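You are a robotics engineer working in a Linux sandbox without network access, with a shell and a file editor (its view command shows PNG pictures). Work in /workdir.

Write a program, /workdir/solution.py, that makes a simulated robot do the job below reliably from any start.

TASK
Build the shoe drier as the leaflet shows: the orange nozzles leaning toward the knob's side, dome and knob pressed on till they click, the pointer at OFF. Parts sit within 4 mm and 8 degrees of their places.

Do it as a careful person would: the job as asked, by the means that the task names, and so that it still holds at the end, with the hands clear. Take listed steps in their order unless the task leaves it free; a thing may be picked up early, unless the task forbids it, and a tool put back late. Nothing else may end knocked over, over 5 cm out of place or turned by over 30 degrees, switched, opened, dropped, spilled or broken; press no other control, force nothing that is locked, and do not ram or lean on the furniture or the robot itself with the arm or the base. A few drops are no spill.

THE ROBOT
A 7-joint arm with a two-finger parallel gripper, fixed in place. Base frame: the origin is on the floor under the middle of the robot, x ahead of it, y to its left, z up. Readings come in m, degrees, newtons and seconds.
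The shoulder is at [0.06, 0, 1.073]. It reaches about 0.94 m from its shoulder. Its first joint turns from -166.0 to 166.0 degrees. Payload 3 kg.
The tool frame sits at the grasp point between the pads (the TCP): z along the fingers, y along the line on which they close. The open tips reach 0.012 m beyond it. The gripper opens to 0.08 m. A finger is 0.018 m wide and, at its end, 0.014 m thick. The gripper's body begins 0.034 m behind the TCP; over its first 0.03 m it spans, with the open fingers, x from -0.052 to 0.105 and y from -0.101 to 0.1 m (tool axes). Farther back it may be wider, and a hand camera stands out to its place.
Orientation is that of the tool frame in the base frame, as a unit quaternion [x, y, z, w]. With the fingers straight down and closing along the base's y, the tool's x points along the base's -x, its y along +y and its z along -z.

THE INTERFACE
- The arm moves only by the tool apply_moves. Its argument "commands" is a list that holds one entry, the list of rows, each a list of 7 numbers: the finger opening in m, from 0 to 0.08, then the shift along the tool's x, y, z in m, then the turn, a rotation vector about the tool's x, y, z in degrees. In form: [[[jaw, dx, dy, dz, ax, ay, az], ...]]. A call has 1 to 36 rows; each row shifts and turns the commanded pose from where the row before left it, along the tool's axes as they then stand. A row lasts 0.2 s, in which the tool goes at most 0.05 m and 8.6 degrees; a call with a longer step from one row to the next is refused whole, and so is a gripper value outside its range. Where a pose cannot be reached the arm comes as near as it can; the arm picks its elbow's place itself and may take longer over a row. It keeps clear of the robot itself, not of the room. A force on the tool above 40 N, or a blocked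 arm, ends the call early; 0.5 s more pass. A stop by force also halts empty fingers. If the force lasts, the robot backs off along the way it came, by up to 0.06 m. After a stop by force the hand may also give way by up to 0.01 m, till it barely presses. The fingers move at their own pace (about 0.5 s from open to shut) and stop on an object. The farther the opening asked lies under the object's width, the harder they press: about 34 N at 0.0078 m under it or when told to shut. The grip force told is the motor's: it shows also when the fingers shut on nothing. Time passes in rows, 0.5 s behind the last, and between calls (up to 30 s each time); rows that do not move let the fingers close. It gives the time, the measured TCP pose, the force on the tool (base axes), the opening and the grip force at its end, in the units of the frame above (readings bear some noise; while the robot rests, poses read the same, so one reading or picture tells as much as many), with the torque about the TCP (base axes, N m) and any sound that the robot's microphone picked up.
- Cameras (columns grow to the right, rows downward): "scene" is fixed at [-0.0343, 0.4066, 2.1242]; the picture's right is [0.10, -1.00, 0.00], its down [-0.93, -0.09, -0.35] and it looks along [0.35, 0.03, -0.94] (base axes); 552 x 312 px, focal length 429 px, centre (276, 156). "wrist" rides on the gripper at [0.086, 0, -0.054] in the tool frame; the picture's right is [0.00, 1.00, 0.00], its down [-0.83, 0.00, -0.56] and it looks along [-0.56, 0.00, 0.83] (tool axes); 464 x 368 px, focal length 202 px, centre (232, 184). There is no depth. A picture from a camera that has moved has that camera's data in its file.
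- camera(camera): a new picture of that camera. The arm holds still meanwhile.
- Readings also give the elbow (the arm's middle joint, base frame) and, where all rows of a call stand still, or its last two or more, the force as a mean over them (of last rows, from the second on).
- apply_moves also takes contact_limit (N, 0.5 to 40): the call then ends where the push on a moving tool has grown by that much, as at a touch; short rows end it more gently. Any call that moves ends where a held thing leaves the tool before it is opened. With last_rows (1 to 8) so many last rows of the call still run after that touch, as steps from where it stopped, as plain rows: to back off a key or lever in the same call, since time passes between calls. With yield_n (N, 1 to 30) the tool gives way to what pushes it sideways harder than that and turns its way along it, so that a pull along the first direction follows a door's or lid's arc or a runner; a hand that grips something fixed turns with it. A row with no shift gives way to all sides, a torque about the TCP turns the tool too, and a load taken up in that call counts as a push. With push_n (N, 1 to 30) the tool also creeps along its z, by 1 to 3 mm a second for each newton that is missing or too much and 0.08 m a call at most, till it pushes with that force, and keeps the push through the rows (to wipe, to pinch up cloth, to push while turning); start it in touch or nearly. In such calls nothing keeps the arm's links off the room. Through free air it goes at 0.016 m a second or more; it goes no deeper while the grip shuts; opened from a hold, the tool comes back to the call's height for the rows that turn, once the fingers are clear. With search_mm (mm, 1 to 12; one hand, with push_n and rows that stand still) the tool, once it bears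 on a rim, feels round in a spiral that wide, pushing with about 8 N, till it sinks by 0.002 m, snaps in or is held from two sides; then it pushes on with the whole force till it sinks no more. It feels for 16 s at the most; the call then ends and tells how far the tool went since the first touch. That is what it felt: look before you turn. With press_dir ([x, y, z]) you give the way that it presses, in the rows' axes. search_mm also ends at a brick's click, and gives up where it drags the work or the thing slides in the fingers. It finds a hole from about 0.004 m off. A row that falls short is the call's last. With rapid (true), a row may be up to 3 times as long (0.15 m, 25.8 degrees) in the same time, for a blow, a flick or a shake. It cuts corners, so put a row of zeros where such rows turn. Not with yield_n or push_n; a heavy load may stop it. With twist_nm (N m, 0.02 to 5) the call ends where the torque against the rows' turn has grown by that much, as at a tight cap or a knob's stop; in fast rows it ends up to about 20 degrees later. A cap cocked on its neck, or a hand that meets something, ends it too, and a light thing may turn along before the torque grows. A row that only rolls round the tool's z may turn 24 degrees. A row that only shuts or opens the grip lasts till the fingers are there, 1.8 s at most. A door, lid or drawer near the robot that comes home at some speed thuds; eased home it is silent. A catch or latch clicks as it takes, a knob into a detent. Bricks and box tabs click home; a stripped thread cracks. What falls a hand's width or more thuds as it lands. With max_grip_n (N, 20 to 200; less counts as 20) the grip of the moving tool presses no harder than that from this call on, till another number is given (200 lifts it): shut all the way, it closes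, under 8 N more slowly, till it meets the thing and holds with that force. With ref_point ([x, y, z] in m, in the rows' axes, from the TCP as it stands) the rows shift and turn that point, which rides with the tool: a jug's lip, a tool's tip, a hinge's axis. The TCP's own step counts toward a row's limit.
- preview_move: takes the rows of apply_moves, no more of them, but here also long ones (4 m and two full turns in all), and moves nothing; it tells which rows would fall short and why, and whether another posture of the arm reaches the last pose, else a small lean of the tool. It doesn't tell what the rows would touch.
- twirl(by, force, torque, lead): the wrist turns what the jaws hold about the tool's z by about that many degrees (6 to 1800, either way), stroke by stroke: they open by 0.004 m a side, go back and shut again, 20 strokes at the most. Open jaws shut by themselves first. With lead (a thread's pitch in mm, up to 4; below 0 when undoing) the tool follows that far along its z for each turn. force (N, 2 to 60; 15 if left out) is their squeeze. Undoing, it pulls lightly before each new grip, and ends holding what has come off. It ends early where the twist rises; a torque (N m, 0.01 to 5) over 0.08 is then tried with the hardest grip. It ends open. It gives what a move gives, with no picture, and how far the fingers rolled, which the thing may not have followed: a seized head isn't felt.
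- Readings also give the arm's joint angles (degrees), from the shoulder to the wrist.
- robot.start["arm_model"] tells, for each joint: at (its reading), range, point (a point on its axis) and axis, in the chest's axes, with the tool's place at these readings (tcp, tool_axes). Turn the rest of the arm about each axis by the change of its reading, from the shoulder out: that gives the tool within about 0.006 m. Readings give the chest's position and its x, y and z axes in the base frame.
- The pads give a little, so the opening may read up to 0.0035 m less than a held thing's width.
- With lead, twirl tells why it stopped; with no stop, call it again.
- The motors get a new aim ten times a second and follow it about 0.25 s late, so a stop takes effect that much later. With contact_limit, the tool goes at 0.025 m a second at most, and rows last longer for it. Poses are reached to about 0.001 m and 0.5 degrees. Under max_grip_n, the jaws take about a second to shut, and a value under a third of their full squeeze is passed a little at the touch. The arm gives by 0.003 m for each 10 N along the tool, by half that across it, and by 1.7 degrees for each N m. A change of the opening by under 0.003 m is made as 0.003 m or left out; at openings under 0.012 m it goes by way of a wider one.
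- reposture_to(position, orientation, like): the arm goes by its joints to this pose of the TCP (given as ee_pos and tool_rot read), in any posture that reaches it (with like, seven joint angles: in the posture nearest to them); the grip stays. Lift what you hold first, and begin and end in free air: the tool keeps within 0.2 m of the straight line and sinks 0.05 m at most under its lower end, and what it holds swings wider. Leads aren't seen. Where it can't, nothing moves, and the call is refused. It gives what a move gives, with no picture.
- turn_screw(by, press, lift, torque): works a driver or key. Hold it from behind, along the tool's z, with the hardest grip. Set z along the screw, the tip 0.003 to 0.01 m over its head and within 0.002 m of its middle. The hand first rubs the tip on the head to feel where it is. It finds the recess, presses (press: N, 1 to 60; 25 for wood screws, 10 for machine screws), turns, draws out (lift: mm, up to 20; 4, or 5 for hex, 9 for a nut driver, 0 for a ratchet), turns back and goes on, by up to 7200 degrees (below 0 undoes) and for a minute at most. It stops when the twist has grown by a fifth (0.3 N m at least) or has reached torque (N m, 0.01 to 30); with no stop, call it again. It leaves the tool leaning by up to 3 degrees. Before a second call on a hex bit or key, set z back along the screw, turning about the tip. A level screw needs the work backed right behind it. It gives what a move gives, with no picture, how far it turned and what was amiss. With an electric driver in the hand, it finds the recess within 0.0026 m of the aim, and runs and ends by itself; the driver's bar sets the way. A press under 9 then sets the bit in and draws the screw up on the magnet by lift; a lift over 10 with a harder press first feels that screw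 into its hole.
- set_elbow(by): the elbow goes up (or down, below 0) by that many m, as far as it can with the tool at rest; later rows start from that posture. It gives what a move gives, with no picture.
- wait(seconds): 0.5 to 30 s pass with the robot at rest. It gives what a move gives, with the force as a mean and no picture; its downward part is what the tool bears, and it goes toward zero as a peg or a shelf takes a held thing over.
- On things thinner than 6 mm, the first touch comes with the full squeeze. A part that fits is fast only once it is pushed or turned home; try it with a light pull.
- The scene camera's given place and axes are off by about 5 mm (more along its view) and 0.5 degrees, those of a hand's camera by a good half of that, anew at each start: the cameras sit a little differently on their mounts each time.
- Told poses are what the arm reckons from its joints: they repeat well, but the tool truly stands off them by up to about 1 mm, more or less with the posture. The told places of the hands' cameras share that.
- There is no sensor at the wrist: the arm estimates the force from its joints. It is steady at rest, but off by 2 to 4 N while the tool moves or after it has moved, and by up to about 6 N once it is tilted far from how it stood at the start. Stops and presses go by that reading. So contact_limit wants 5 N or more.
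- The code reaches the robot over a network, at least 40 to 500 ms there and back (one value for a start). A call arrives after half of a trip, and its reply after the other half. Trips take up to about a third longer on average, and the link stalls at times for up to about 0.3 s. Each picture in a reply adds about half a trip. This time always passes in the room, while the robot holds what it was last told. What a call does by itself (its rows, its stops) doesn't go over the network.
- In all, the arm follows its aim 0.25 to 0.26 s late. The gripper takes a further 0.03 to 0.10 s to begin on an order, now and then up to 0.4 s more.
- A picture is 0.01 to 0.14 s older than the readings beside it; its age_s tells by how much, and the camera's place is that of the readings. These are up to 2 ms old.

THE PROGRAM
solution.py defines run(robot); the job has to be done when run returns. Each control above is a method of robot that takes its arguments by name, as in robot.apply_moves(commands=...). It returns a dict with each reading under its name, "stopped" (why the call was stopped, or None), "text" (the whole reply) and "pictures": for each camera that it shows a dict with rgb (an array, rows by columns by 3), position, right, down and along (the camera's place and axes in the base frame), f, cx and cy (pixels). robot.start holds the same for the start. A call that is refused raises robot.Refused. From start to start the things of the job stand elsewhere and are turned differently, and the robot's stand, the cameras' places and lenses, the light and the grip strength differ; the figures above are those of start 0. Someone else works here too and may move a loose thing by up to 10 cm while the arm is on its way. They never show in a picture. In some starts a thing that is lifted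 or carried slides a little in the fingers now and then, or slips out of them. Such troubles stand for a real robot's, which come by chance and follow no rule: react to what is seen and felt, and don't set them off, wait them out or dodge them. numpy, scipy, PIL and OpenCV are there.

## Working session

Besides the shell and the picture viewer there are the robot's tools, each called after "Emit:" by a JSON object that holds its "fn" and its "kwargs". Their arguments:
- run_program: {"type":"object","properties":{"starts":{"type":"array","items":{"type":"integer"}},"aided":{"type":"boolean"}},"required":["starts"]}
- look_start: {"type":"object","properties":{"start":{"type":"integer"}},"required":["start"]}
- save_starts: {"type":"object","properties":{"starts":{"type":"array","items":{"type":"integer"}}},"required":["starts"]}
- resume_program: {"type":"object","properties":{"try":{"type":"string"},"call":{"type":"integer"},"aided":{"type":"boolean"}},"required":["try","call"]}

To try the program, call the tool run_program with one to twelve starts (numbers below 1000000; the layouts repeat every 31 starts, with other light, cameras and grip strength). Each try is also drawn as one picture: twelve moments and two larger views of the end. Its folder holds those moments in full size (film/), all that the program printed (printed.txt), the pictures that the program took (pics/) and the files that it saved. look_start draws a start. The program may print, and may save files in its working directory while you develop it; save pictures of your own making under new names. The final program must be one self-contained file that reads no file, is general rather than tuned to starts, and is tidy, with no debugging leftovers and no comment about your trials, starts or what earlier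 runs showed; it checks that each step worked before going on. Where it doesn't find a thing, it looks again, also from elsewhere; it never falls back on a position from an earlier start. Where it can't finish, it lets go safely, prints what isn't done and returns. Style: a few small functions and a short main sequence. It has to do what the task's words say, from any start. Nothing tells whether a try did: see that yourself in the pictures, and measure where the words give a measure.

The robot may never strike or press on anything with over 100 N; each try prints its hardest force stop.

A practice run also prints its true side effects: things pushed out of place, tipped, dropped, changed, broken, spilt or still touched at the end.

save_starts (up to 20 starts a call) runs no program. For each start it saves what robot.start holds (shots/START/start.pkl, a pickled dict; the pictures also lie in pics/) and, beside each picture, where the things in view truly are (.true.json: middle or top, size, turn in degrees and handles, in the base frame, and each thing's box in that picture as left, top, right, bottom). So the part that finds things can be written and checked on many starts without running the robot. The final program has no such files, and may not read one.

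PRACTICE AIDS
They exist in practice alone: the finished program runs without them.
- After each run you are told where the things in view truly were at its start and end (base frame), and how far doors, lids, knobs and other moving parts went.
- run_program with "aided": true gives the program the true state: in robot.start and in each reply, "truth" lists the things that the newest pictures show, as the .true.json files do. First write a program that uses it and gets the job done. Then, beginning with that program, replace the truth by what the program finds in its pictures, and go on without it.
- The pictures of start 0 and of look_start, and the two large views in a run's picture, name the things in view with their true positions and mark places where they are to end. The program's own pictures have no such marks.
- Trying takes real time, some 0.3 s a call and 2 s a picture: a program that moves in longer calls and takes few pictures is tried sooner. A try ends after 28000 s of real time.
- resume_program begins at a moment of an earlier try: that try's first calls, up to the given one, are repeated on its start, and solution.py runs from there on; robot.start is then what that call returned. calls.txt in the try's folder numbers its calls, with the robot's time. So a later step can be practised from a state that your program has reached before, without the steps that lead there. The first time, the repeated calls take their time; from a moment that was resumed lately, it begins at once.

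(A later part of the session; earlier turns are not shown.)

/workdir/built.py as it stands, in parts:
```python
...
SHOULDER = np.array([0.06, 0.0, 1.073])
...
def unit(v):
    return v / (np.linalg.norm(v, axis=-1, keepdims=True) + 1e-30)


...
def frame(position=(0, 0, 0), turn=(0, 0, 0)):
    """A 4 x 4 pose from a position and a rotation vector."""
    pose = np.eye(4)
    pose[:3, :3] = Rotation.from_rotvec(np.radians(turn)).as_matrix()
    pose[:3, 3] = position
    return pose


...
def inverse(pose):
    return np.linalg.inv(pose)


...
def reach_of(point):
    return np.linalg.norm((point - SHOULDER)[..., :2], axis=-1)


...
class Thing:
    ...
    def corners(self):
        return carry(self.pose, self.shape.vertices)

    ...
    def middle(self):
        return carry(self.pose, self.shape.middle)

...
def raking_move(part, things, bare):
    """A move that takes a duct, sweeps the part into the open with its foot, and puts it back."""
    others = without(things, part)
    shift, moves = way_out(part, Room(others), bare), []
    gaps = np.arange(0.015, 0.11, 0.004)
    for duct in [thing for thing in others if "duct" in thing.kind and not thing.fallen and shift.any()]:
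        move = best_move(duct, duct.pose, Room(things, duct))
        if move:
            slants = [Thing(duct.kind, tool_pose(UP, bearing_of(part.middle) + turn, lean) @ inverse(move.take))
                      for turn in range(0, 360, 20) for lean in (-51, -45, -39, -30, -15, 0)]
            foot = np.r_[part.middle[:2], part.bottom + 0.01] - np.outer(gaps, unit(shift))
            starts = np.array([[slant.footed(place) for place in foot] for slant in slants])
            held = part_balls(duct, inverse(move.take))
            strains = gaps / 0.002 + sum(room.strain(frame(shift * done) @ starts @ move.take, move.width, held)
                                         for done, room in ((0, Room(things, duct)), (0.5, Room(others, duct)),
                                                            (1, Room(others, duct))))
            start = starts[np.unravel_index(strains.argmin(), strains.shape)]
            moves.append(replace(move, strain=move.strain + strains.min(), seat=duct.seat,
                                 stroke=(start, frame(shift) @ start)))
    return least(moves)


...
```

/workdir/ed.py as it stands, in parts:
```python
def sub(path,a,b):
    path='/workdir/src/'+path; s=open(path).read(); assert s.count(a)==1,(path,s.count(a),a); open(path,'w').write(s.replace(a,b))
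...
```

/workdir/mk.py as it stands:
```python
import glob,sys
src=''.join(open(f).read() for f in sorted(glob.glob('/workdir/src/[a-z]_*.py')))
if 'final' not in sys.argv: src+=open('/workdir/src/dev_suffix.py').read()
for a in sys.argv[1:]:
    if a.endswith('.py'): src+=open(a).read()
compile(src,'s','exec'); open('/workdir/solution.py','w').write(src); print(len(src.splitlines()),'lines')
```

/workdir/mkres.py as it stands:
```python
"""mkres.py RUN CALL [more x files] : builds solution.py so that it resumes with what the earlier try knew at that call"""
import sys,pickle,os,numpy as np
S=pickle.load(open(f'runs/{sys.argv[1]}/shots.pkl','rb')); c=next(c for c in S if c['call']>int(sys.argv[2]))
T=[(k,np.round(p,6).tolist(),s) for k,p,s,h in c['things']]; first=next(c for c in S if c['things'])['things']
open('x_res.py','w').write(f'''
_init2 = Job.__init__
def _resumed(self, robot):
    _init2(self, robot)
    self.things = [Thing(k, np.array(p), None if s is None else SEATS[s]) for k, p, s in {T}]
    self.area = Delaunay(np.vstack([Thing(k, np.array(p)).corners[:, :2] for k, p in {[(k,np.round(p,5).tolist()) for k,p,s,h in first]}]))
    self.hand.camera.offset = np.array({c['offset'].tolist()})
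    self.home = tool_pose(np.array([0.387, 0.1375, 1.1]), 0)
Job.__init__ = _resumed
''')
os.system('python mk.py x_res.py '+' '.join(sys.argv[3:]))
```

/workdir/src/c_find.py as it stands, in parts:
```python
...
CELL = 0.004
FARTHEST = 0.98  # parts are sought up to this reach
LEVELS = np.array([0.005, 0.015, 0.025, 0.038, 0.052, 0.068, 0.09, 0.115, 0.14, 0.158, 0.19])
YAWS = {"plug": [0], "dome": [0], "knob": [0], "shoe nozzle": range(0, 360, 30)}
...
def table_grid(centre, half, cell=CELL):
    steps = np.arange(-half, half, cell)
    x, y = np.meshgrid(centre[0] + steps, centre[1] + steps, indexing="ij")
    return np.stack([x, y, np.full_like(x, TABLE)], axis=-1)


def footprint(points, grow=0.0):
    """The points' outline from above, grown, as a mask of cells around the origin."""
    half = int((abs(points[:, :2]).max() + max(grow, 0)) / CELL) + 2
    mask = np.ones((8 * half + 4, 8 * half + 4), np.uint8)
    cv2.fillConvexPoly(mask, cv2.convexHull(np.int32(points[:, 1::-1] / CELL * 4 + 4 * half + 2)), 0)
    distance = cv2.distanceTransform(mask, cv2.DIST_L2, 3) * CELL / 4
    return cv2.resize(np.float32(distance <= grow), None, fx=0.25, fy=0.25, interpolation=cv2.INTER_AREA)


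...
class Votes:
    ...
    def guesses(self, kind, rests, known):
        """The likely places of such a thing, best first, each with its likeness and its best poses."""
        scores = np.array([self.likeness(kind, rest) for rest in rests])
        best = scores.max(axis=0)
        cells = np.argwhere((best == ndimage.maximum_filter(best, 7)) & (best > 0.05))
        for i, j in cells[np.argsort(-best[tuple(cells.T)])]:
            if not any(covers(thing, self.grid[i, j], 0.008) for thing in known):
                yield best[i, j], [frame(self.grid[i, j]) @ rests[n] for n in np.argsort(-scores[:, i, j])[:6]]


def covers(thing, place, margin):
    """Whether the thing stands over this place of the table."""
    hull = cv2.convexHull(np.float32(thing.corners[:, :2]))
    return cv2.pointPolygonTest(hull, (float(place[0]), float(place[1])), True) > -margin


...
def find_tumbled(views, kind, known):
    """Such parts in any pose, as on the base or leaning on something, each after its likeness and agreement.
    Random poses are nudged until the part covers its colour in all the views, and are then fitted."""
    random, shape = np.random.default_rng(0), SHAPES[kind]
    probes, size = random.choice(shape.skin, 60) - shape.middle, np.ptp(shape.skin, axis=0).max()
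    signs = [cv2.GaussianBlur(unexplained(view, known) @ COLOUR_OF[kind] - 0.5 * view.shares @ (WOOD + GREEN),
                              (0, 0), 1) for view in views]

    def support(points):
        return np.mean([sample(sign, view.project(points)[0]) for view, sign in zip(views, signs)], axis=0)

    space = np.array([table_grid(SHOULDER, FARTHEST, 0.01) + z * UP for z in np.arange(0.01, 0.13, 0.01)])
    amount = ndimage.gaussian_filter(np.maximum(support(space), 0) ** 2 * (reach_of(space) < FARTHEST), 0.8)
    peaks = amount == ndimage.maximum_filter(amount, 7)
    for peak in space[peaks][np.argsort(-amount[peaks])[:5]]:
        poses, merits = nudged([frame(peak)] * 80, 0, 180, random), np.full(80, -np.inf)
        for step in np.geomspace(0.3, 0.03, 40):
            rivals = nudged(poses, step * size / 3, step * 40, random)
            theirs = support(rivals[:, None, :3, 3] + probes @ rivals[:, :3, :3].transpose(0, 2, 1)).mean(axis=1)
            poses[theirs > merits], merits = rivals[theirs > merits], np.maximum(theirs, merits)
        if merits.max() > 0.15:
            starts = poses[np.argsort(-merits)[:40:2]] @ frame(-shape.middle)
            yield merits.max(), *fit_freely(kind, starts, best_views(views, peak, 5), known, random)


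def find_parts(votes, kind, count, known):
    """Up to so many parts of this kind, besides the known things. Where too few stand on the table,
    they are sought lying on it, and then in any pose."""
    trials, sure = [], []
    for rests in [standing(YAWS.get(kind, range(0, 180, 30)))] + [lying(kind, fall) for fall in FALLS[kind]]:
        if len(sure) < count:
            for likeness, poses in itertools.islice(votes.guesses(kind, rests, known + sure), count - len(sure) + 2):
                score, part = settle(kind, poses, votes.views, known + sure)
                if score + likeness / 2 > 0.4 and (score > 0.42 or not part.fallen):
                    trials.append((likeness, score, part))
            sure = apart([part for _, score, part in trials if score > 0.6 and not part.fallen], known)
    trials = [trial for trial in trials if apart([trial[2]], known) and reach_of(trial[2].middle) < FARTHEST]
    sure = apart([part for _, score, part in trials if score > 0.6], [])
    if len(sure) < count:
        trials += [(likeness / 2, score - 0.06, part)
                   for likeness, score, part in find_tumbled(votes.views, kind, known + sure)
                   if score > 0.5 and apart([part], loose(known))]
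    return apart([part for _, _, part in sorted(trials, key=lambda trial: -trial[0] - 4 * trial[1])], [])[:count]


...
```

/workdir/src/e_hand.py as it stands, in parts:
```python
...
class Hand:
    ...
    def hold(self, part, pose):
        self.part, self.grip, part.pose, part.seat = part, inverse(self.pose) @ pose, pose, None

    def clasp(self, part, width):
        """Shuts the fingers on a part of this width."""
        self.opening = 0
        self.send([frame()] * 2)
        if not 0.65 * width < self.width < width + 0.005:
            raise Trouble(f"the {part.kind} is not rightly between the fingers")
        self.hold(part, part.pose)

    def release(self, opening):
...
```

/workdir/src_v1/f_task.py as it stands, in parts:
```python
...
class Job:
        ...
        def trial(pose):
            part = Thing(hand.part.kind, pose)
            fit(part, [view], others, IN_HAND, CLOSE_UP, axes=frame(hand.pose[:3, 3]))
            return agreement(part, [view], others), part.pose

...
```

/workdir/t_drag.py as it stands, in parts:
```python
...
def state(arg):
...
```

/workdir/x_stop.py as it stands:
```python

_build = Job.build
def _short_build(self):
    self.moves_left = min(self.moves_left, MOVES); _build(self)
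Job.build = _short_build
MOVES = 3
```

View /workdir/v/a.png

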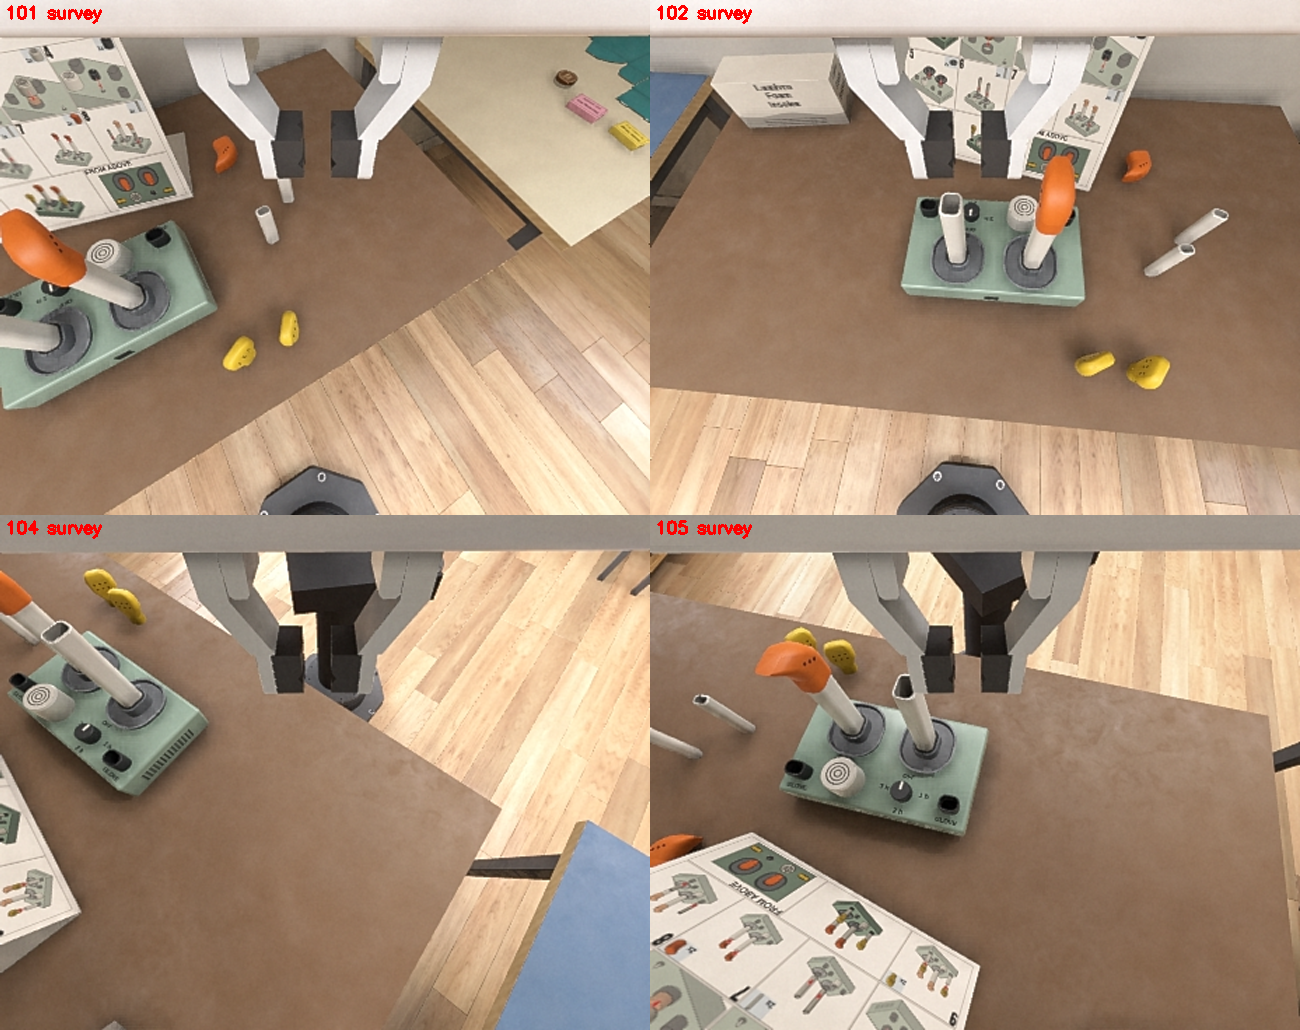

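```bash
cd /workdir && export OMP_NUM_THREADS=1 OPENBLAS_NUM_THREADS=1 && cat > e1.py <<'E'
from ed import *
sub('d_plan.py','''part.bottom + 0.01] - np.outer''','''np.clip(part.middle[2] - part.bottom, 0.01, 0.018) + part.bottom] - np.outer''')
E
python e1.py; cat > t_x.py <<'E'
from t_drag import *
from built import *
T,bare=state('030_start112:101')
part=[t for t in T if t.fallen][0]
for name,U in (('all',T),('no leaflet',[t for t in T if t.kind!='leaflet']),('no short',[t for t in T if t.kind!='short duct']),('no shoe',[t for t in T if not(t.kind=='shoe nozzle' and t.seat)]),('bare',[T[0],T[3],part])):
    mv=raking_move(part,U,bare); print(name,mv.strain,mv and (mv.part.tilt,Thing('',mv.stroke[0]).tilt,reach_of(mv.stroke[0][:3,3])) or '')
E
python t_x.py
```

```text
all inf 
no leaflet inf 
no short inf 
no shoe 67.8364227327347 (np.float64(0.0), np.float64(50.999999999999964), np.float64(1.010161052367399))
bare 67.75083907009923 (np.float64(0.0), np.float64(50.999999999999964), np.float64(1.010161052367399))
```

```bash
cd /workdir && sed -i 's/^MOVES = 3/MOVES = 7/' x_stop.py && python mkres.py 031_start116 35 x_stop.py
```

```text
1747 lines
```

Emit:
{"fn": "resume_program", "kwargs": {"try": "031_start116", "call": 35, "aided": true}}

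```text
start 116: the program ran to its end; ended at 467 s after 165 calls; force stops 0; side effects: none; picture: runs/036_start116/film.png
truly, at the start (base frame, m): drier base middle [0.631, 0.491, 0.779], turned 133.0 degrees; cedar plug middle [0.402, 0.749, 0.755], turned -87.0 degrees; drip collar middle [0.23, 0.526, 0.751], turned -27.0 degrees; long air duct middle [0.353, 0.797, 0.82], turned -30.0 degrees; shoe nozzle middle [0.594, 0.326, 0.771], turned -150.0 degrees; short air duct middle [0.776, 0.318, 0.79], turned -61.0 degrees; glove nozzle middle [0.565, 0.141, 0.775], turned 119.0 degrees; drip collar middle [0.254, 0.706, 0.751], turned 153.0 degrees; long air duct middle [0.478, 0.326, 0.82], turned -59.0 degrees; shoe nozzle middle [0.701, 0.249, 0.771], turned -124.0 degrees; short air duct middle [0.771, 0.206, 0.79], turned -29.0 degrees; glove nozzle middle [0.666, 0.17, 0.775], turned 74.0 degrees; vent dome middle [0.334, 0.376, 0.758], turned -25.0 degrees; timer knob middle [0.512, 0.364, 0.75], turned -40.0 degrees
truly, at the end (base frame, m): drier base middle [0.631, 0.491, 0.779], turned 133.0 degrees; drip collar middle [0.23, 0.526, 0.751], turned -27.0 degrees; long air duct middle [0.353, 0.797, 0.82], turned -30.0 degrees; shoe nozzle middle [0.594, 0.326, 0.771], turned -150.0 degrees; short air duct middle [0.776, 0.318, 0.79], turned -61.0 degrees; glove nozzle middle [0.565, 0.141, 0.775], turned 119.0 degrees; drip collar middle [0.254, 0.706, 0.751], turned 153.0 degrees; long air duct middle [0.478, 0.325, 0.82], turned -58.0 degrees; shoe nozzle middle [0.701, 0.249, 0.771], turned -124.0 degrees; short air duct middle [0.771, 0.206, 0.79], turned -29.0 degrees; glove nozzle middle [0.666, 0.17, 0.775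], turned 74.0 degrees; vent dome middle [0.699, 0.493, 0.814], turned 94.0 degrees; timer knob middle [0.512, 0.364, 0.75], turned -40.0 degrees
Not mounted: knob, collar, collar, long duct, long duct, shoe nozzle, shoe nozzle, short duct, short duct, glove nozzle, glove nozzle
```

```bash
cd /workdir && f=$(ls -d runs/*_start116 | tail -1); grep -n "^> [a-z_]* [a-z]\|= approach\|TRUTH\|!!" $f/log.txt | cut -c1-190 | head -30; grep -A14 "> rake" $f/log.txt | cut -c1-220; python mkres.py 025_start94 234 x_stop.py
```

```text
45:> approach long duct
52:  = approach True strain 33.2 lean 0 w 0.0260 RAKE [450.7, 873.5, 763.4] y155.5 t30.0 [419.7, 757.6, 763.4] y155.5 t30.0
53:> take long duct
62:> rake long duct
68:  TRUTH long air duct [0.434, 0.837, 0.877] -24.0 tilt 30 d0.107 
69:  TRUTH foam insoles box [0.454, 1.048, 0.795] -37.0 tilt 0 d9.000 
74:> set_down long duct
79:  TRUTH long air duct [0.486, 0.331, 0.866] -58.0 tilt 8 d0.047 held
96:  TRUTH cedar plug [0.401, 0.746, 0.755] -98.0 tilt 0 d0.087 
132:> approach plug
138:  = approach True strain 1.0 lean 14 w 0.0350
139:> take plug
148:> mount plug
174:> approach dome
182:  = approach True strain 0.4 lean 9 w 0.0512
183:> take dome
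192:> mount dome
> rake long duct
   #40 app t183.4 [479.1, 325.7, 992.5] F[-0.1, -2.1, 0.9] w0.026      
   #41 rep t185.6 [521.3, 589.3, 1011.2] F[-0.5, -1.9, 1.3] w0.026    [53.2, 31.0, -1.5, 87.8, 0.4, 46.3, -176.2]  
   #42 rep t187.8 [420.4, 807.8, 992.2] F[-0.9, -0.4, 1.0] w0.026    [64.4, 59.1, 3.3, 48.5, -4.4, 42.3, -177.9]  
   #43 app t190.0 [421.3, 808.2, 932.1] F[0.9, 0.6, 1.7] w0.026      
   #44 shot 11
  TRUTH long air duct [0.434, 0.837, 0.877] -24.0 tilt 30 d0.107 
  TRUTH foam insoles box [0.454, 1.048, 0.795] -37.0 tilt 0 d9.000 
     grip d[-0.0, -1.2, -0.3] r[-0.1, -0.1, 0.2] a0.74 
   #45 app t193.3 [421.0, 808.9, 886.9] F[-1.4, -1.0, 1.6] w0.026 {'contact_limit': 9}     
   #46 app t198.9 [388.6, 693.0, 886.5] F[0.3, 0.5, 1.5] w0.026 {'contact_limit': 9}     
   #47 app t201.0 [387.6, 692.8, 931.5] F[0.6, -0.7, 0.9] w0.026      
> set_down long duct
   #48 app t202.9 [388.1, 692.8, 971.5] F[-0.5, -1.1, 2.4] w0.026      
   #49 rep t204.9 [478.7, 325.5, 971.1] F[-0.8, -0.7, 1.8] w0.026    [40.0, 4.3, -2.1, 129.1, 0.1, 46.4, -173.8]  
1747 lines
```

Emit:
{"fn": "resume_program", "kwargs": {"try": "025_start94", "call": 234, "aided": true}}

```text
start 94: the program ran to its end; ended at 949 s after 193 calls; force stops 0; side effects: none; picture: runs/037_start94/film.png
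truly, at the start (base frame, m): drier base middle [0.547, 0.499, 0.779], turned 106.0 degrees; cedar plug middle [0.393, 0.362, 0.755], turned -75.0 degrees; drip collar middle [0.24, 0.541, 0.751], turned 145.0 degrees; long air duct middle [0.447, 0.731, 0.82], turned 96.0 degrees; shoe nozzle middle [0.696, 0.284, 0.771], turned -44.0 degrees; short air duct middle [0.788, 0.33, 0.79], turned -65.0 degrees; glove nozzle middle [0.51, 0.259, 0.775], turned 180.0 degrees; drip collar middle [0.268, 0.721, 0.751], turned 47.0 degrees; long air duct middle [0.378, 0.758, 0.82], turned 116.0 degrees; shoe nozzle middle [0.595, 0.187, 0.771], turned -138.0 degrees; short air duct middle [0.87, 0.374, 0.79], turned -51.0 degrees; glove nozzle middle [0.614, 0.245, 0.775], turned 121.0 degrees; vent dome middle [0.294, 0.416, 0.758], turned -53.0 degrees; timer knob middle [0.448, 0.31, 0.75], turned -84.0 degrees
truly, at the end (base frame, m): drier base middle [0.547, 0.499, 0.779], turned 106.0 degrees; drip collar middle [0.498, 0.548, 0.806], turned 105.0 degrees; long air duct middle [0.447, 0.731, 0.82], turned 96.0 degrees; shoe nozzle middle [0.696, 0.284, 0.771], turned -44.0 degrees; short air duct middle [0.198, 0.519, 0.79], turned -105.0 degrees; glove nozzle middle [0.51, 0.259, 0.775], turned 180.0 degrees; drip collar middle [0.531, 0.432, 0.806], turned 107.0 degrees; long air duct middle [0.377, 0.758, 0.82], turned 115.0 degrees; shoe nozzle middle [0.595, 0.187, 0.771], turned -138.0 degrees; short air duct middle [0.276, 0.368, 0.749], turned 117.0 degrees; glove nozzle middle [0.614, 0.245, 0.775], turned 121.0 degrees; vent dome middle [0.609, 0.47, 0.814], turned 24.0 degrees; timer knob middle [0.585, 0.557, 0.807], turned 106.0 degrees
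Trouble: the short duct is not where it was
Not mounted: long duct, long duct, shoe nozzle, shoe nozzle, short duct, short duct, glove nozzle, glove nozzle
```

```bash
cd /workdir && f=$(ls -d runs/*_start94 | tail -1); grep -n "^> [a-z_]* [a-z]\|= approach\|TRUTH\|!!" $f/log.txt | cut -c1-190 | head -30; grep -A14 "> rake" $f/log.txt | cut -c1-220
```

```text
7:  TRUTH short air duct [0.923, 0.329, 0.752] 50.0 tilt 90 d0.140 
38:> approach long duct
43:  TRUTH foam insoles box [0.454, 1.048, 0.795] -37.0 tilt 0 d9.000 
45:  = approach True strain 62.9 lean 13 w 0.0260 RAKE [991.0, 313.5, 760.0] y90.9 t31.5 [875.1, 344.6, 760.0] y90.9 t31.5
46:> take long duct
55:> rake long duct
61:  TRUTH long air duct [0.949, 0.312, 0.873] 90.0 tilt 32 d0.656 
66:> set_down long duct
72:  TRUTH short air duct [0.887, 0.298, 0.749] 52.0 tilt 90 d0.048 
117:> approach short duct
123:  = approach True strain 57.5 lean -0 w 0.0180
124:> take short duct
133:> set_down short duct
148:> approach short duct
156:  = approach True strain 27.3 lean 51 w 0.0249 FALLEN
157:> take short duct
166:> set_down short duct
173:  TRUTH short air duct [0.307, 0.38, 0.833] 111.0 tilt 173 d0.175 held
181:  TRUTH short air duct [0.276, 0.368, 0.749] 117.0 tilt 90 d0.090 
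183:  !! inspect the short duct is not where it was
184:  !! set_down the short duct is not where it was
> rake long duct
   #39 app t573.8 [369.0, 739.9, 1089.1] F[0.9, -1.4, -2.6] w0.0259      
   #40 rep t575.5 [689.2, 585.4, 1085.4] F[-0.1, 0.6, -3.0] w0.0259    [46.1, 52.6, -1.5, 44.7, -15.0, 58.3, -141.0]  
   #41 rep t577.2 [907.0, 308.2, 1089.1] F[-1.5, -0.6, -1.9] w0.0259    [22.3, 55.1, -1.6, 47.1, -22.3, 37.4, -146.1]  
   #42 app t581.3 [915.9, 311.8, 928.0] F[-1.5, -1.5, -3.5] w0.0259      
   #43 shot 11
  TRUTH long air duct [0.949, 0.312, 0.873] 90.0 tilt 32 d0.656 
     grip d[-0.8, -1.0, -0.4] r[-0.3, 0.1, -0.3] a0.71 
   #44 app t584.6 [917.0, 311.3, 882.2] F[-0.1, -0.7, -2.4] w0.0259 {'contact_limit': 9}     
   #45 app t590.4 [800.0, 342.1, 882.2] F[-0.6, -0.9, -4.5] w0.0259 {'contact_limit': 9}     
   #46 app t592.4 [799.4, 342.1, 927.3] F[-1.6, -1.0, -3.7] w0.0259      
> set_down long duct
   #47 app t595.0 [799.0, 342.2, 1089.8] F[-0.2, -0.7, -2.6] w0.0259      
   #48 rep t596.6 [649.6, 577.4, 1092.1] F[0.0, -1.4, -2.2] w0.0259    [45.8, 40.5, 2.8, 64.6, -27.0, 52.5, -128.9]  
   #49 rep t598.4 [368.5, 740.4, 1088.3] F[0.5, -0.5, -1.8] w0.0259    [68.6, 49.0, 1.8, 44.7, -10.7, 77.1, -133.9]  
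```

```bash
cd /workdir && export OMP_NUM_THREADS=1 OPENBLAS_NUM_THREADS=1; sed -n 148,186p runs/037_start94/log.txt | cut -c1-200
```

```text
> approach short duct
   #105 app t742.5 [199.3, 522.5, 940.4] F[0.9, -1.4, -1.5] w0.0411      
   #106 rep t745.1 [547.9, 535.0, 944.6] F[0.7, -1.5, -2.3] w0.0411    [50.6, 33.2, 0.3, 93.7, -30.5, 44.7, -40.5]  
   #107 rep t747.9 [857.8, 320.7, 940.9] F[0.0, -0.5, -2.6] w0.0411    [27.3, 57.0, -1.1, 60.4, -59.9, 43.8, -81.1]  
   #108 app t752.2 [858.3, 318.3, 806.1] F[0.2, -0.2, -2.5] w0.0411      
 > inspect short duct
   #109 shot 27
     settle short duct a0.88 d[0.9, 0.2, 1.2] r[-0.6, -0.7, 0.1]
  = approach True strain 27.3 lean 51 w 0.0249 FALLEN
> take short duct
   #110 app t754.2 [859.0, 320.2, 793.7] F[0.0, -0.2, -2.3] w0.0411      
   #111 app t756.4 [858.7, 319.7, 760.5] F[-0.4, 0.5, -2.1] w0.0411 {'contact_limit': 8}     
 > inspect short duct
   #112 shot 28
     settle short duct a0.90 d[-0.0, 0.1, 0.8] r[-0.2, -0.3, -0.0]
   #113 app t758.1 [858.7, 319.8, 759.4] F[-0.5, 0.5, -2.4] w0.0411      
   #114 app t759.5 [859.1, 320.1, 760.8] F[0.5, 1.0, 0.0] w0.0237      
   #115 app t761.5 [858.4, 319.7, 804.6] F[-1.1, -0.7, -3.1] w0.0237      
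> set_down short duct
   #116 app t763.6 [859.3, 319.4, 930.2] F[-1.7, 1.1, -4.0] w0.0237      
   #117 rep t765.3 [719.3, 349.9, 907.5] F[-0.2, -0.7, -1.5] w0.0237    [32.5, 43.9, 1.0, 80.2, -35.3, 56.0, -108.0]  
   #118 rep t767.2 [530.1, 371.6, 901.1] F[1.4, -0.4, -0.2] w0.0233    [38.2, 30.1, 2.0, 99.3, -7.0, 68.7, -137.0]  
   #119 rep t768.9 [320.4, 380.8, 929.8] F[1.6, -0.2, 0.9] w0.0233    [44.3, 15.9, 2.4, 119.4, 22.0, 80.2, -166.6]  
   #120 app t771.1 [321.0, 380.8, 870.4] F[2.6, -0.9, 0.5] w0.0233      
   #121 shot 29
  TRUTH short air duct [0.307, 0.38, 0.833] 111.0 tilt 173 d0.175 held
     grip d[-21.8, -3.5, 1.2] r[-2.2, 14.8, -0.2] a0.28 MULTI
   #122 app t773.9 [319.6, 381.6, 849.2] F[1.5, -0.2, 0.0] w0.0233      
   #123 app t776.4 [320.2, 381.3, 830.8] F[1.6, -1.1, 0.5] w0.0233 {'contact_limit': 7}  CL   
   #124 app t778.1 [320.1, 381.3, 830.7] F[1.6, -1.2, 0.5] w0.0414  thud    
   #125 app t780.1 [320.2, 380.9, 876.0] F[0.8, -1.5, 0.2] w0.0414      
 > inspect short duct
   #126 shot 30
  TRUTH short air duct [0.276, 0.368, 0.749] 117.0 tilt 90 d0.090 
     settle short duct a0.18 d[-2.8, -0.4, -0.1] r[0.0, 0.0, -88.6]
  !! inspect the short duct is not where it was
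  !! set_down the short duct is not where it was
> back_off 
   #127 app t782.3 [320.1, 381.1, 875.8] F[0.8, -1.5, 0.1] w0.0514      
```

```bash
cd /workdir && export OMP_NUM_THREADS=1 OPENBLAS_NUM_THREADS=1; python ov.py 037_start94 28,29,-29 1.4 3
```

```text
(no output)
```

View /workdir/v/a.png

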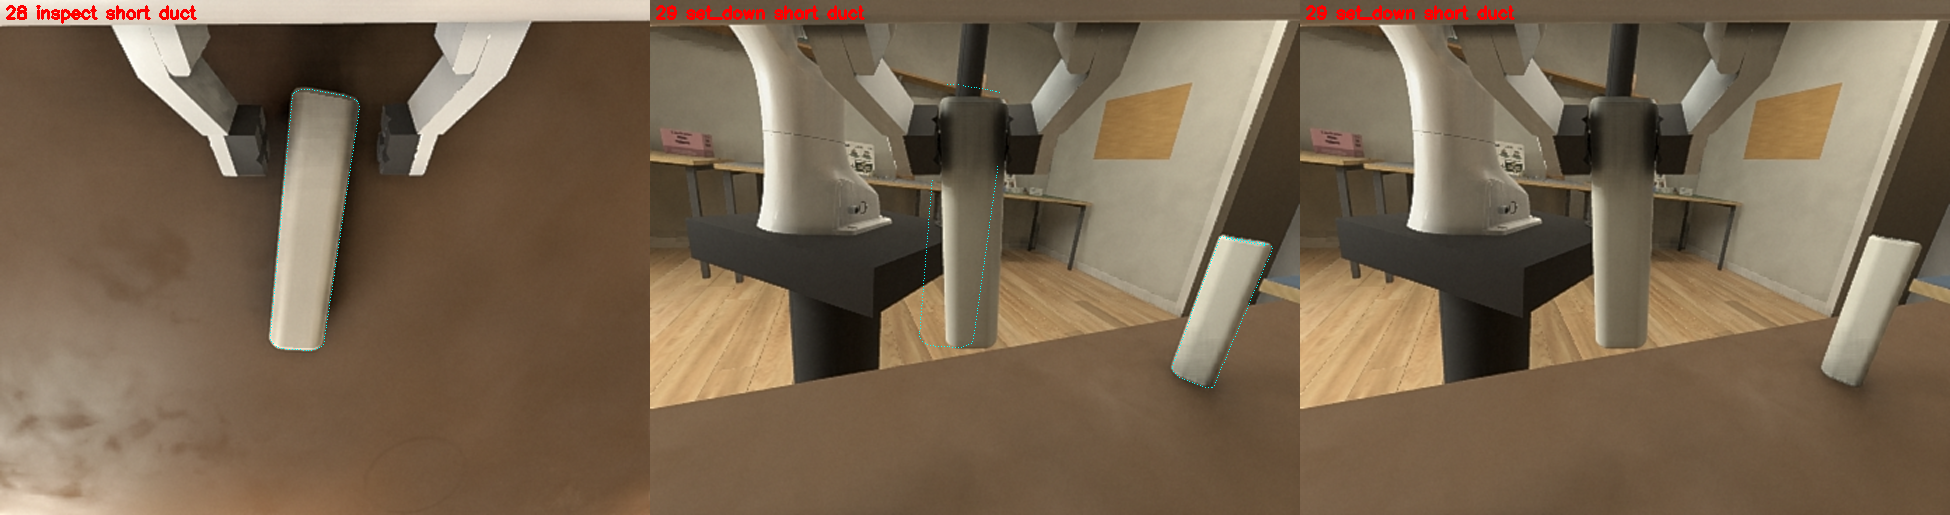

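```bash
cd /workdir && export OMP_NUM_THREADS=1 OPENBLAS_NUM_THREADS=1 && cat > e1.py <<'E'
from ed import *
sub('e_hand.py','''        """Shuts the fingers on a part of this width."""''','''        """Shuts the fingers on a part of this width; one that is a little askew is pressed square to the pads."""''')
sub('e_hand.py','''        self.hold(part, part.pose)
''','''        grip = inverse(self.pose) @ part.pose
        skew = np.degrees(np.cross(grip[:3, 2], unit(grip[:3, 2] * (1, 0, 1)))) * (abs(grip[1, 2]) < 0.2)
        self.hold(part, self.pose @ frame(turn=skew) @ grip)
''')
E
python e1.py; grep -n "TRUTH.*tilt 1[78][0-9]" runs/02[3-9]*/log.txt | grep -v "held\|plug\|duct" | cut -c1-140 | awk -F: '!s[$1 substr($3,1,25)]++'; python mkres.py 037_start94 104 x_stop.py; sed -n 1,3p runs/037_start94/calls.txt; grep -c . runs/037_start94/calls.txt
```

```text
runs/023_start22/log.txt:367:  TRUTH timer knob [0.313, 0.481, 0.75] -138.0 tilt 180 d0.063 
runs/023_start5/log.txt:271:  TRUTH timer knob [0.326, 0.495, 0.75] 35.0 tilt 180 d0.144 
runs/023_start8/log.txt:281:  TRUTH timer knob [0.418, 0.217, 0.75] -22.0 tilt 180 d0.036 
runs/024_start15/log.txt:220:  TRUTH timer knob [0.256, 0.517, 0.805] -139.0 tilt 180 d0.145 
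runs/024_start9/log.txt:502:  TRUTH drip collar [0.453, 0.668, 0.751] -127.0 tilt 180 d0.051 
1749 lines
1 0.1 s camera
2 2.1 s apply_moves
3 3.7 s reposture_to
427
```

```bash
cd /workdir && sed -n 355,367p runs/023_start22/log.txt | cut -c1-130; sed -n 259,271p runs/023_start5/log.txt | cut -c1-130
```

```text
   #233 rep t475.2 [350.0, 438.5, 884.8] F[0.9, -1.2, -1.2] w0.0283    [54.0, 13.1, 2.4, 132.8, -0.9, 33.6, -44.5]  
   #234 app t476.2 [350.1, 438.2, 885.7] F[1.1, -0.9, -0.8] w0.0283      
DROP knob 2 back 0.120
   #235 app t477.7 [350.1, 438.2, 885.7] F[1.2, -0.8, -0.7] w0.0444  thud    
> back_off 
   #236 app t479.2 [350.1, 438.2, 885.7] F[1.1, -0.9, -0.7] w0.0546      
   #237 app t481.1 [350.1, 438.1, 931.1] F[2.3, -1.3, -0.4] w0.0546      
> survey 
   #238 app t483.6 [349.1, 439.5, 1159.9] F[1.7, -1.3, 0.9] w0.0546      
   #239 rep t485.7 [527.8, 248.1, 1159.9] F[0.0, -2.0, -0.3] w0.0546    [35.1, 0.6, -7.2, 102.9, 0.2, 86.3, -0.2]  
   #240 app t486.7 [528.7, 248.9, 1159.7] F[0.2, -1.5, -0.3] w0.0546      
   #241 shot 54
  TRUTH timer knob [0.313, 0.481, 0.75] -138.0 tilt 180 d0.063 
   #138 rep t275.8 [333.6, 468.3, 884.9] F[1.0, 1.6, -0.3] w0.0293    [62.0, 15.4, -2.3, 129.0, 0.8, 35.6, 13.7]  
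   #139 app t276.7 [333.7, 468.3, 884.8] F[0.9, 0.3, 1.0] w0.0293      
DROP knob 2 back 0.120
   #140 app t278.1 [333.6, 468.3, 884.8] F[0.8, 0.3, 1.2] w0.0453      
> back_off 
   #141 app t279.4 [333.7, 468.3, 884.8] F[0.9, 0.3, 1.1] w0.0553      
   #142 app t281.2 [333.2, 468.0, 929.7] F[-0.5, 0.6, 0.7] w0.0553      
> survey 
   #143 app t283.6 [332.3, 467.7, 1160.2] F[0.0, -0.2, -0.8] w0.0553      
   #144 rep t285.0 [486.4, 315.3, 1160.3] F[-0.3, -0.6, -1.4] w0.0553    [46.9, 0.7, -10.4, 102.6, 0.0, 86.6, -0.4]  
   #145 app t286.0 [483.6, 317.5, 1159.4] F[0.6, 0.6, 0.8] w0.0553      
   #146 shot 32
  TRUTH timer knob [0.326, 0.495, 0.75] 35.0 tilt 180 d0.144 
```

```bash
cd /workdir && sed -i 's/^MOVES = 7/MOVES = 5/' x_stop.py && python mkres.py 023_start5 142 x_stop.py
```

```text
1749 lines
```

Emit:
{"fn": "resume_program", "kwargs": {"try": "023_start5", "call": 142, "aided": true}}

```text
start 5: the program ran to its end; ended at 1076 s after 351 calls; force stops 0; side effects: none; picture: runs/038_start5/film.png
truly, at the start (base frame, m): drier base middle [0.204, 0.603, 0.779], turned 0.0 degrees; cedar plug middle [0.221, 0.408, 0.755], turned -6.0 degrees; drip collar middle [-0.055, 0.524, 0.751], turned -172.0 degrees; long air duct middle [0.167, 0.758, 0.82], turned 80.0 degrees; shoe nozzle middle [0.349, 0.46, 0.771], turned -72.0 degrees; short air duct middle [0.472, 0.672, 0.79], turned -7.0 degrees; glove nozzle middle [0.469, 0.45, 0.775], turned 136.0 degrees; drip collar middle [-0.236, 0.453, 0.751], turned 13.0 degrees; long air duct middle [-0.076, 0.83, 0.82], turned -129.0 degrees; shoe nozzle middle [0.48, 0.557, 0.771], turned 107.0 degrees; short air duct middle [0.523, 0.771, 0.79], turned 34.0 degrees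; glove nozzle middle [0.563, 0.522, 0.775], turned 44.0 degrees; vent dome middle [0.138, 0.444, 0.758], turned -171.0 degrees; timer knob middle [0.418, 0.384, 0.75], turned 144.0 degrees
truly, at the end (base frame, m): drier base middle [0.203, 0.603, 0.779], turned 0.0 degrees; drip collar middle [-0.055, 0.524, 0.751], turned -172.0 degrees; long air duct middle [0.167, 0.758, 0.82], turned 80.0 degrees; shoe nozzle middle [0.349, 0.46, 0.771], turned -72.0 degrees; short air duct middle [0.472, 0.672, 0.79], turned -7.0 degrees; glove nozzle middle [0.469, 0.45, 0.775], turned 136.0 degrees; drip collar middle [-0.236, 0.453, 0.751], turned 13.0 degrees; long air duct middle [-0.076, 0.83, 0.82], turned -129.0 degrees; shoe nozzle middle [0.48, 0.557, 0.771], turned 107.0 degrees; short air duct middle [0.523, 0.771, 0.79], turned 34.0 degrees; glove nozzle middle [0.563, 0.522, 0.775], turned 44.0 degrees; vent dome middle [0.159, 0.551, 0.814], turned 83.0 degrees; timer knob middle [0.32, 0.459, 0.75], turned -169.0 degrees
Trouble: the knob is not where it was
Trouble: no knob was found that can be taken
Trouble: no knob was found that can be taken
Trouble: the knob has moved
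Trouble: no knob was found that can be taken
Trouble: the knob is not where it was
Trouble: the knob is not where it was
Trouble: the knob has moved
Not mounted: knob, collar, collar, long duct, long duct, shoe nozzle, shoe nozzle, short duct, short duct, glove nozzle, glove nozzle
```

```bash
cd /workdir && f=$(ls -d runs/*_start5 | tail -1); grep -n "^> [a-z_]* [a-z]\|= approach\|TRUTH\|!!\|grip d\|settle" $f/log.txt | cut -c1-150 | head -50
```

```text
5:  TRUTH timer knob [0.32, 0.459, 0.75] -169.0 tilt 180 d9.000 
53:> approach knob
61:     settle knob a0.23 d[-0.2, 1.8, 0.0] r[0.0, -0.0, 84.4]
62:  !! inspect the knob is not where it was
63:  !! approach the knob is not where it was
120:  !! next_move no knob was found that can be taken
177:  !! next_move no knob was found that can be taken
233:> approach knob
241:  = approach True strain 8.8 lean 36 w 0.0288
242:> take knob
249:  !! take the knob has moved
308:  !! next_move no knob was found that can be taken
360:> approach knob
368:     settle knob a0.21 d[-0.6, 0.5, 0.0] r[0.0, 0.0, 61.5]
369:  !! inspect the knob is not where it was
370:  !! approach the knob is not where it was
427:> approach knob
435:     settle knob a0.35 d[0.0, 0.4, 0.0] r[0.0, 0.0, 11.5]
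436:  !! inspect the knob is not where it was
437:  !! approach the knob is not where it was
495:> approach knob
503:  = approach True strain 2.3 lean 18 w 0.0288
504:> take knob
510:  !! take the knob has moved
```

```bash
cd /workdir && export OMP_NUM_THREADS=1 OPENBLAS_NUM_THREADS=1; grep "= survey" runs/038_start5/log.txt | tr ';' '\n' | grep knob | cut -c1-70; grep -n "shot\|^> approach" runs/038_start5/log.txt | grep -A2 approach | cut -c1-60 | head -30; sed -n 233,250p runs/038_start5/log.txt | cut -c1-160
```

```text
 knob [-176.9, 206.6, 740.0] y29.4 t0.0 | cam [-0.2, 0.1, -0.5] [-0.07
 knob [-184.9, 73.8, 740.0] y11.7 t0.0 | cam [-0.2, 0.1, -0.5] [-0.07 
 knob [-174.9, 208.3, 740.0] y41.3 t0.0 | cam [-0.2, 0.1, -0.5] [-0.07
 knob [-183.0, 200.5, 739.9] y133.4 t0.0 | cam [-0.2, 0.1, -0.5] [-0.0
 knob [-185.9, 163.7, 740.1] y97.4 t0.0 | cam [-0.2, 0.1, -0.5] [-0.07
 knob [-184.7, 68.0, 740.0] y6.3 t0.0 | cam [-0.2, 0.1, -0.5] [-0.07 -
53:> approach knob
60:   #33 shot 9
72:   #40 shot 10
--
233:> approach knob
240:   #131 shot 37
248:   #136 shot 38
--
360:> approach knob
367:   #205 shot 57
379:   #212 shot 58
--
427:> approach knob
434:   #242 shot 67
447:   #250 shot 68
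--
495:> approach knob
502:   #280 shot 77
509:   #284 shot 78
> approach knob
   #126 rep t584.8 [-127.2, 390.3, 1049.7] F[0.2, 0.5, 0.0] w0.075    [108.3, -10.5, 2.6, 132.0, 12.2, 72.5, 62.4]  
   REFUSED reposture_to it found no way there; nothing moved [145. -35.   0. 158.  24.  85.  35.] [108.3, -10.5, 2.6, 132.0, 12.2, 72.5, 62.4]
   #128 app t589.8 [-174.1, 294.9, 1047.0] F[0.6, 0.5, -1.9] w0.045      ["out of reach, approached as far as the arm can: row 16 (row 16: the arm would meet th
   #129 app t590.6 [-174.1, 295.0, 1047.0] F[0.4, 0.5, -2.0] w0.045      ["out of reach, approached as far as the arm can: row 1 (row 1: the arm would meet the 
   #130 app t591.3 [-174.1, 295.0, 1047.0] F[0.4, 0.4, -2.0] w0.045      ["out of reach, approached as far as the arm can: row 1 (row 1: the arm would meet the 
 > inspect knob
   #131 shot 37
  = approach True strain 8.8 lean 36 w 0.0288
> take knob
   #132 app t592.2 [-174.1, 295.0, 1047.0] F[0.5, 0.5, -1.9] w0.045      ["out of reach, approached as far as the arm can: row 1 (row 1: the arm would meet the 
   #133 app t592.9 [-174.1, 295.0, 1047.0] F[0.5, 0.5, -1.9] w0.045 {'contact_limit': 8}     ["out of reach, approached as far as the arm can: row 1 (row 1: the
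   #134 app t593.7 [-174.1, 295.0, 1047.0] F[0.5, 0.4, -1.9] w0.045 {'contact_limit': 8}     ["out of reach, approached as far as the arm can: row 1 (row 1: the
   #135 app t594.5 [-174.1, 295.0, 1047.0] F[0.5, 0.4, -1.9] w0.045 {'contact_limit': 8}     ["out of reach, approached as far as the arm can: row 1 (row 1: the
 > inspect knob
   #136 shot 38
  !! take the knob has moved
> back_off 
```

```bash
cd /workdir && export OMP_NUM_THREADS=1 OPENBLAS_NUM_THREADS=1 && cat > e1.py <<'E'
from ed import *
sub('c_find.py','FARTHEST = 0.98  # parts are sought up to this reach\n','')
sub('c_find.py','table_grid(SHOULDER, FARTHEST, 0.01)','table_grid(SHOULDER, 1.0, 0.01)')
sub('c_find.py','(reach_of(space) < FARTHEST)','in_field(space)')
sub('c_find.py','reach_of(trial[2].middle) < FARTHEST]','in_field(trial[2].middle)]')
sub('c_find.py','''def footprint(points''','''def in_field(points):
    """Whether parts are sought there: clear of the robot's stand, and no farther than a rake reaches."""
    return (reach_of(points) > 0.33) & (reach_of(points) < 0.98)


def footprint(points''')
sub('c_find.py','''        cells = np.argwhere((best == ndimage.maximum_filter(best, 7)) & (best > 0.05))
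''','''        field = in_field(self.grid) | (kind == "leaflet")
        cells = np.argwhere((best == ndimage.maximum_filter(best, 7)) & (best > 0.05) & field)
''')
sub('c_find.py','''    """Whether the thing stands over this place of the table."""
    hull = cv2.convexHull(np.float32(thing.corners[:, :2]))''','''    """Whether the thing's foot stands on this place of the table."""
    hull = cv2.convexHull(np.float32(thing.corners[thing.corners[:, 2] < thing.bottom + 0.026, :2]))''')
sub('c_find.py',' and in_field(trial[2].middle)]',']')
E
python e1.py; python t_find3.py 038_start5:0 038_start5:10 038_start5:19 038_start5:28; python ov.py 038_start5 -0,-1,-5,-6,-7,-8 1.4 3
```

```text
4
038_start5:0 t15 
038_start5:10 t15 
038_start5:19 t14 
038_start5:28 t16 
```

View /workdir/v/a.png

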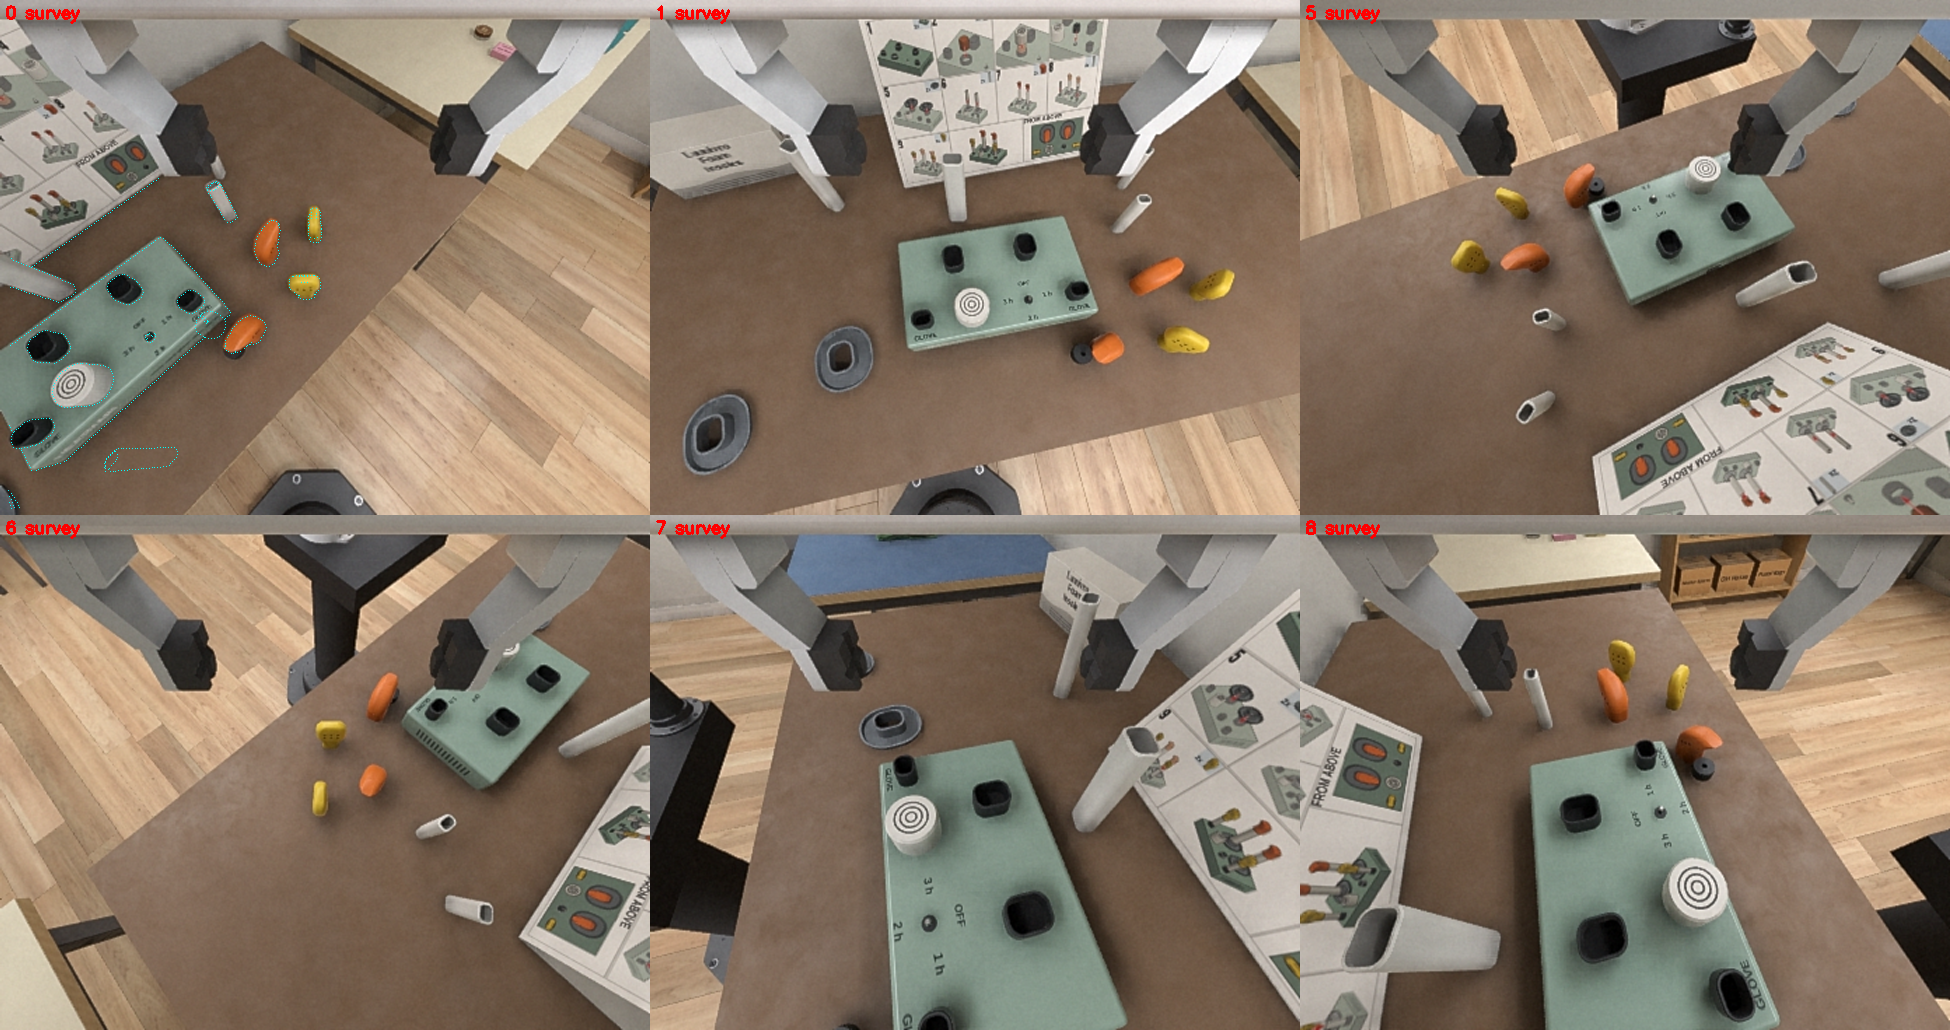

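```bash
cd /workdir && export OMP_NUM_THREADS=1 OPENBLAS_NUM_THREADS=1; sed -i 's/^MOVES = 5/MOVES = 6/' x_stop.py && python mkres.py 023_start5 142 x_stop.py; nohup python t_find3.py 025 030 031 024 > v/find3.txt 2>&1 &
```

```text
1754 lines
```

Emit:
{"fn": "resume_program", "kwargs": {"try": "023_start5", "call": 142, "aided": true}}

```text
start 5: the program ran to its end; ended at 715 s after 222 calls; force stops 0; side effects: none; picture: runs/039_start5/film.png
truly, at the start (base frame, m): drier base middle [0.204, 0.603, 0.779], turned 0.0 degrees; cedar plug middle [0.221, 0.408, 0.755], turned -6.0 degrees; drip collar middle [-0.055, 0.524, 0.751], turned -172.0 degrees; long air duct middle [0.167, 0.758, 0.82], turned 80.0 degrees; shoe nozzle middle [0.349, 0.46, 0.771], turned -72.0 degrees; short air duct middle [0.472, 0.672, 0.79], turned -7.0 degrees; glove nozzle middle [0.469, 0.45, 0.775], turned 136.0 degrees; drip collar middle [-0.236, 0.453, 0.751], turned 13.0 degrees; long air duct middle [-0.076, 0.83, 0.82], turned -129.0 degrees; shoe nozzle middle [0.48, 0.557, 0.771], turned 107.0 degrees; short air duct middle [0.523, 0.771, 0.79], turned 34.0 degrees; glove nozzle middle [0.563, 0.522, 0.775], turned 44.0 degrees; vent dome middle [0.138, 0.444, 0.758], turned -171.0 degrees; timer knob middle [0.418, 0.384, 0.75], turned 144.0 degrees
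truly, at the end (base frame, m): drier base middle [0.203, 0.603, 0.779], turned 0.0 degrees; drip collar middle [0.263, 0.637, 0.806], turned -180.0 degrees; long air duct middle [0.167, 0.758, 0.82], turned 80.0 degrees; shoe nozzle middle [-0.15, 0.629, 0.771], turned 110.0 degrees; short air duct middle [0.472, 0.672, 0.79], turned -7.0 degrees; glove nozzle middle [0.469, 0.45, 0.775], turned 136.0 degrees; drip collar middle [0.143, 0.637, 0.806], turned 0.0 degrees; long air duct middle [-0.076, 0.83, 0.82], turned -129.0 degrees; shoe nozzle middle [0.48, 0.557, 0.771], turned 107.0 degrees; short air duct middle [0.523, 0.771, 0.79], turned 34.0 degrees; glove nozzle middle [0.563, 0.522, 0.775], turned 44.0 degrees; vent dome middle [0.159, 0.55, 0.814], turned 83.0 degrees; timer knob middle [0.249, 0.551, 0.807], turned 0.0 degrees
Trouble: the knob is not where it was
Not mounted: long duct, long duct, shoe nozzle, shoe nozzle, short duct, short duct, glove nozzle, glove nozzle
```

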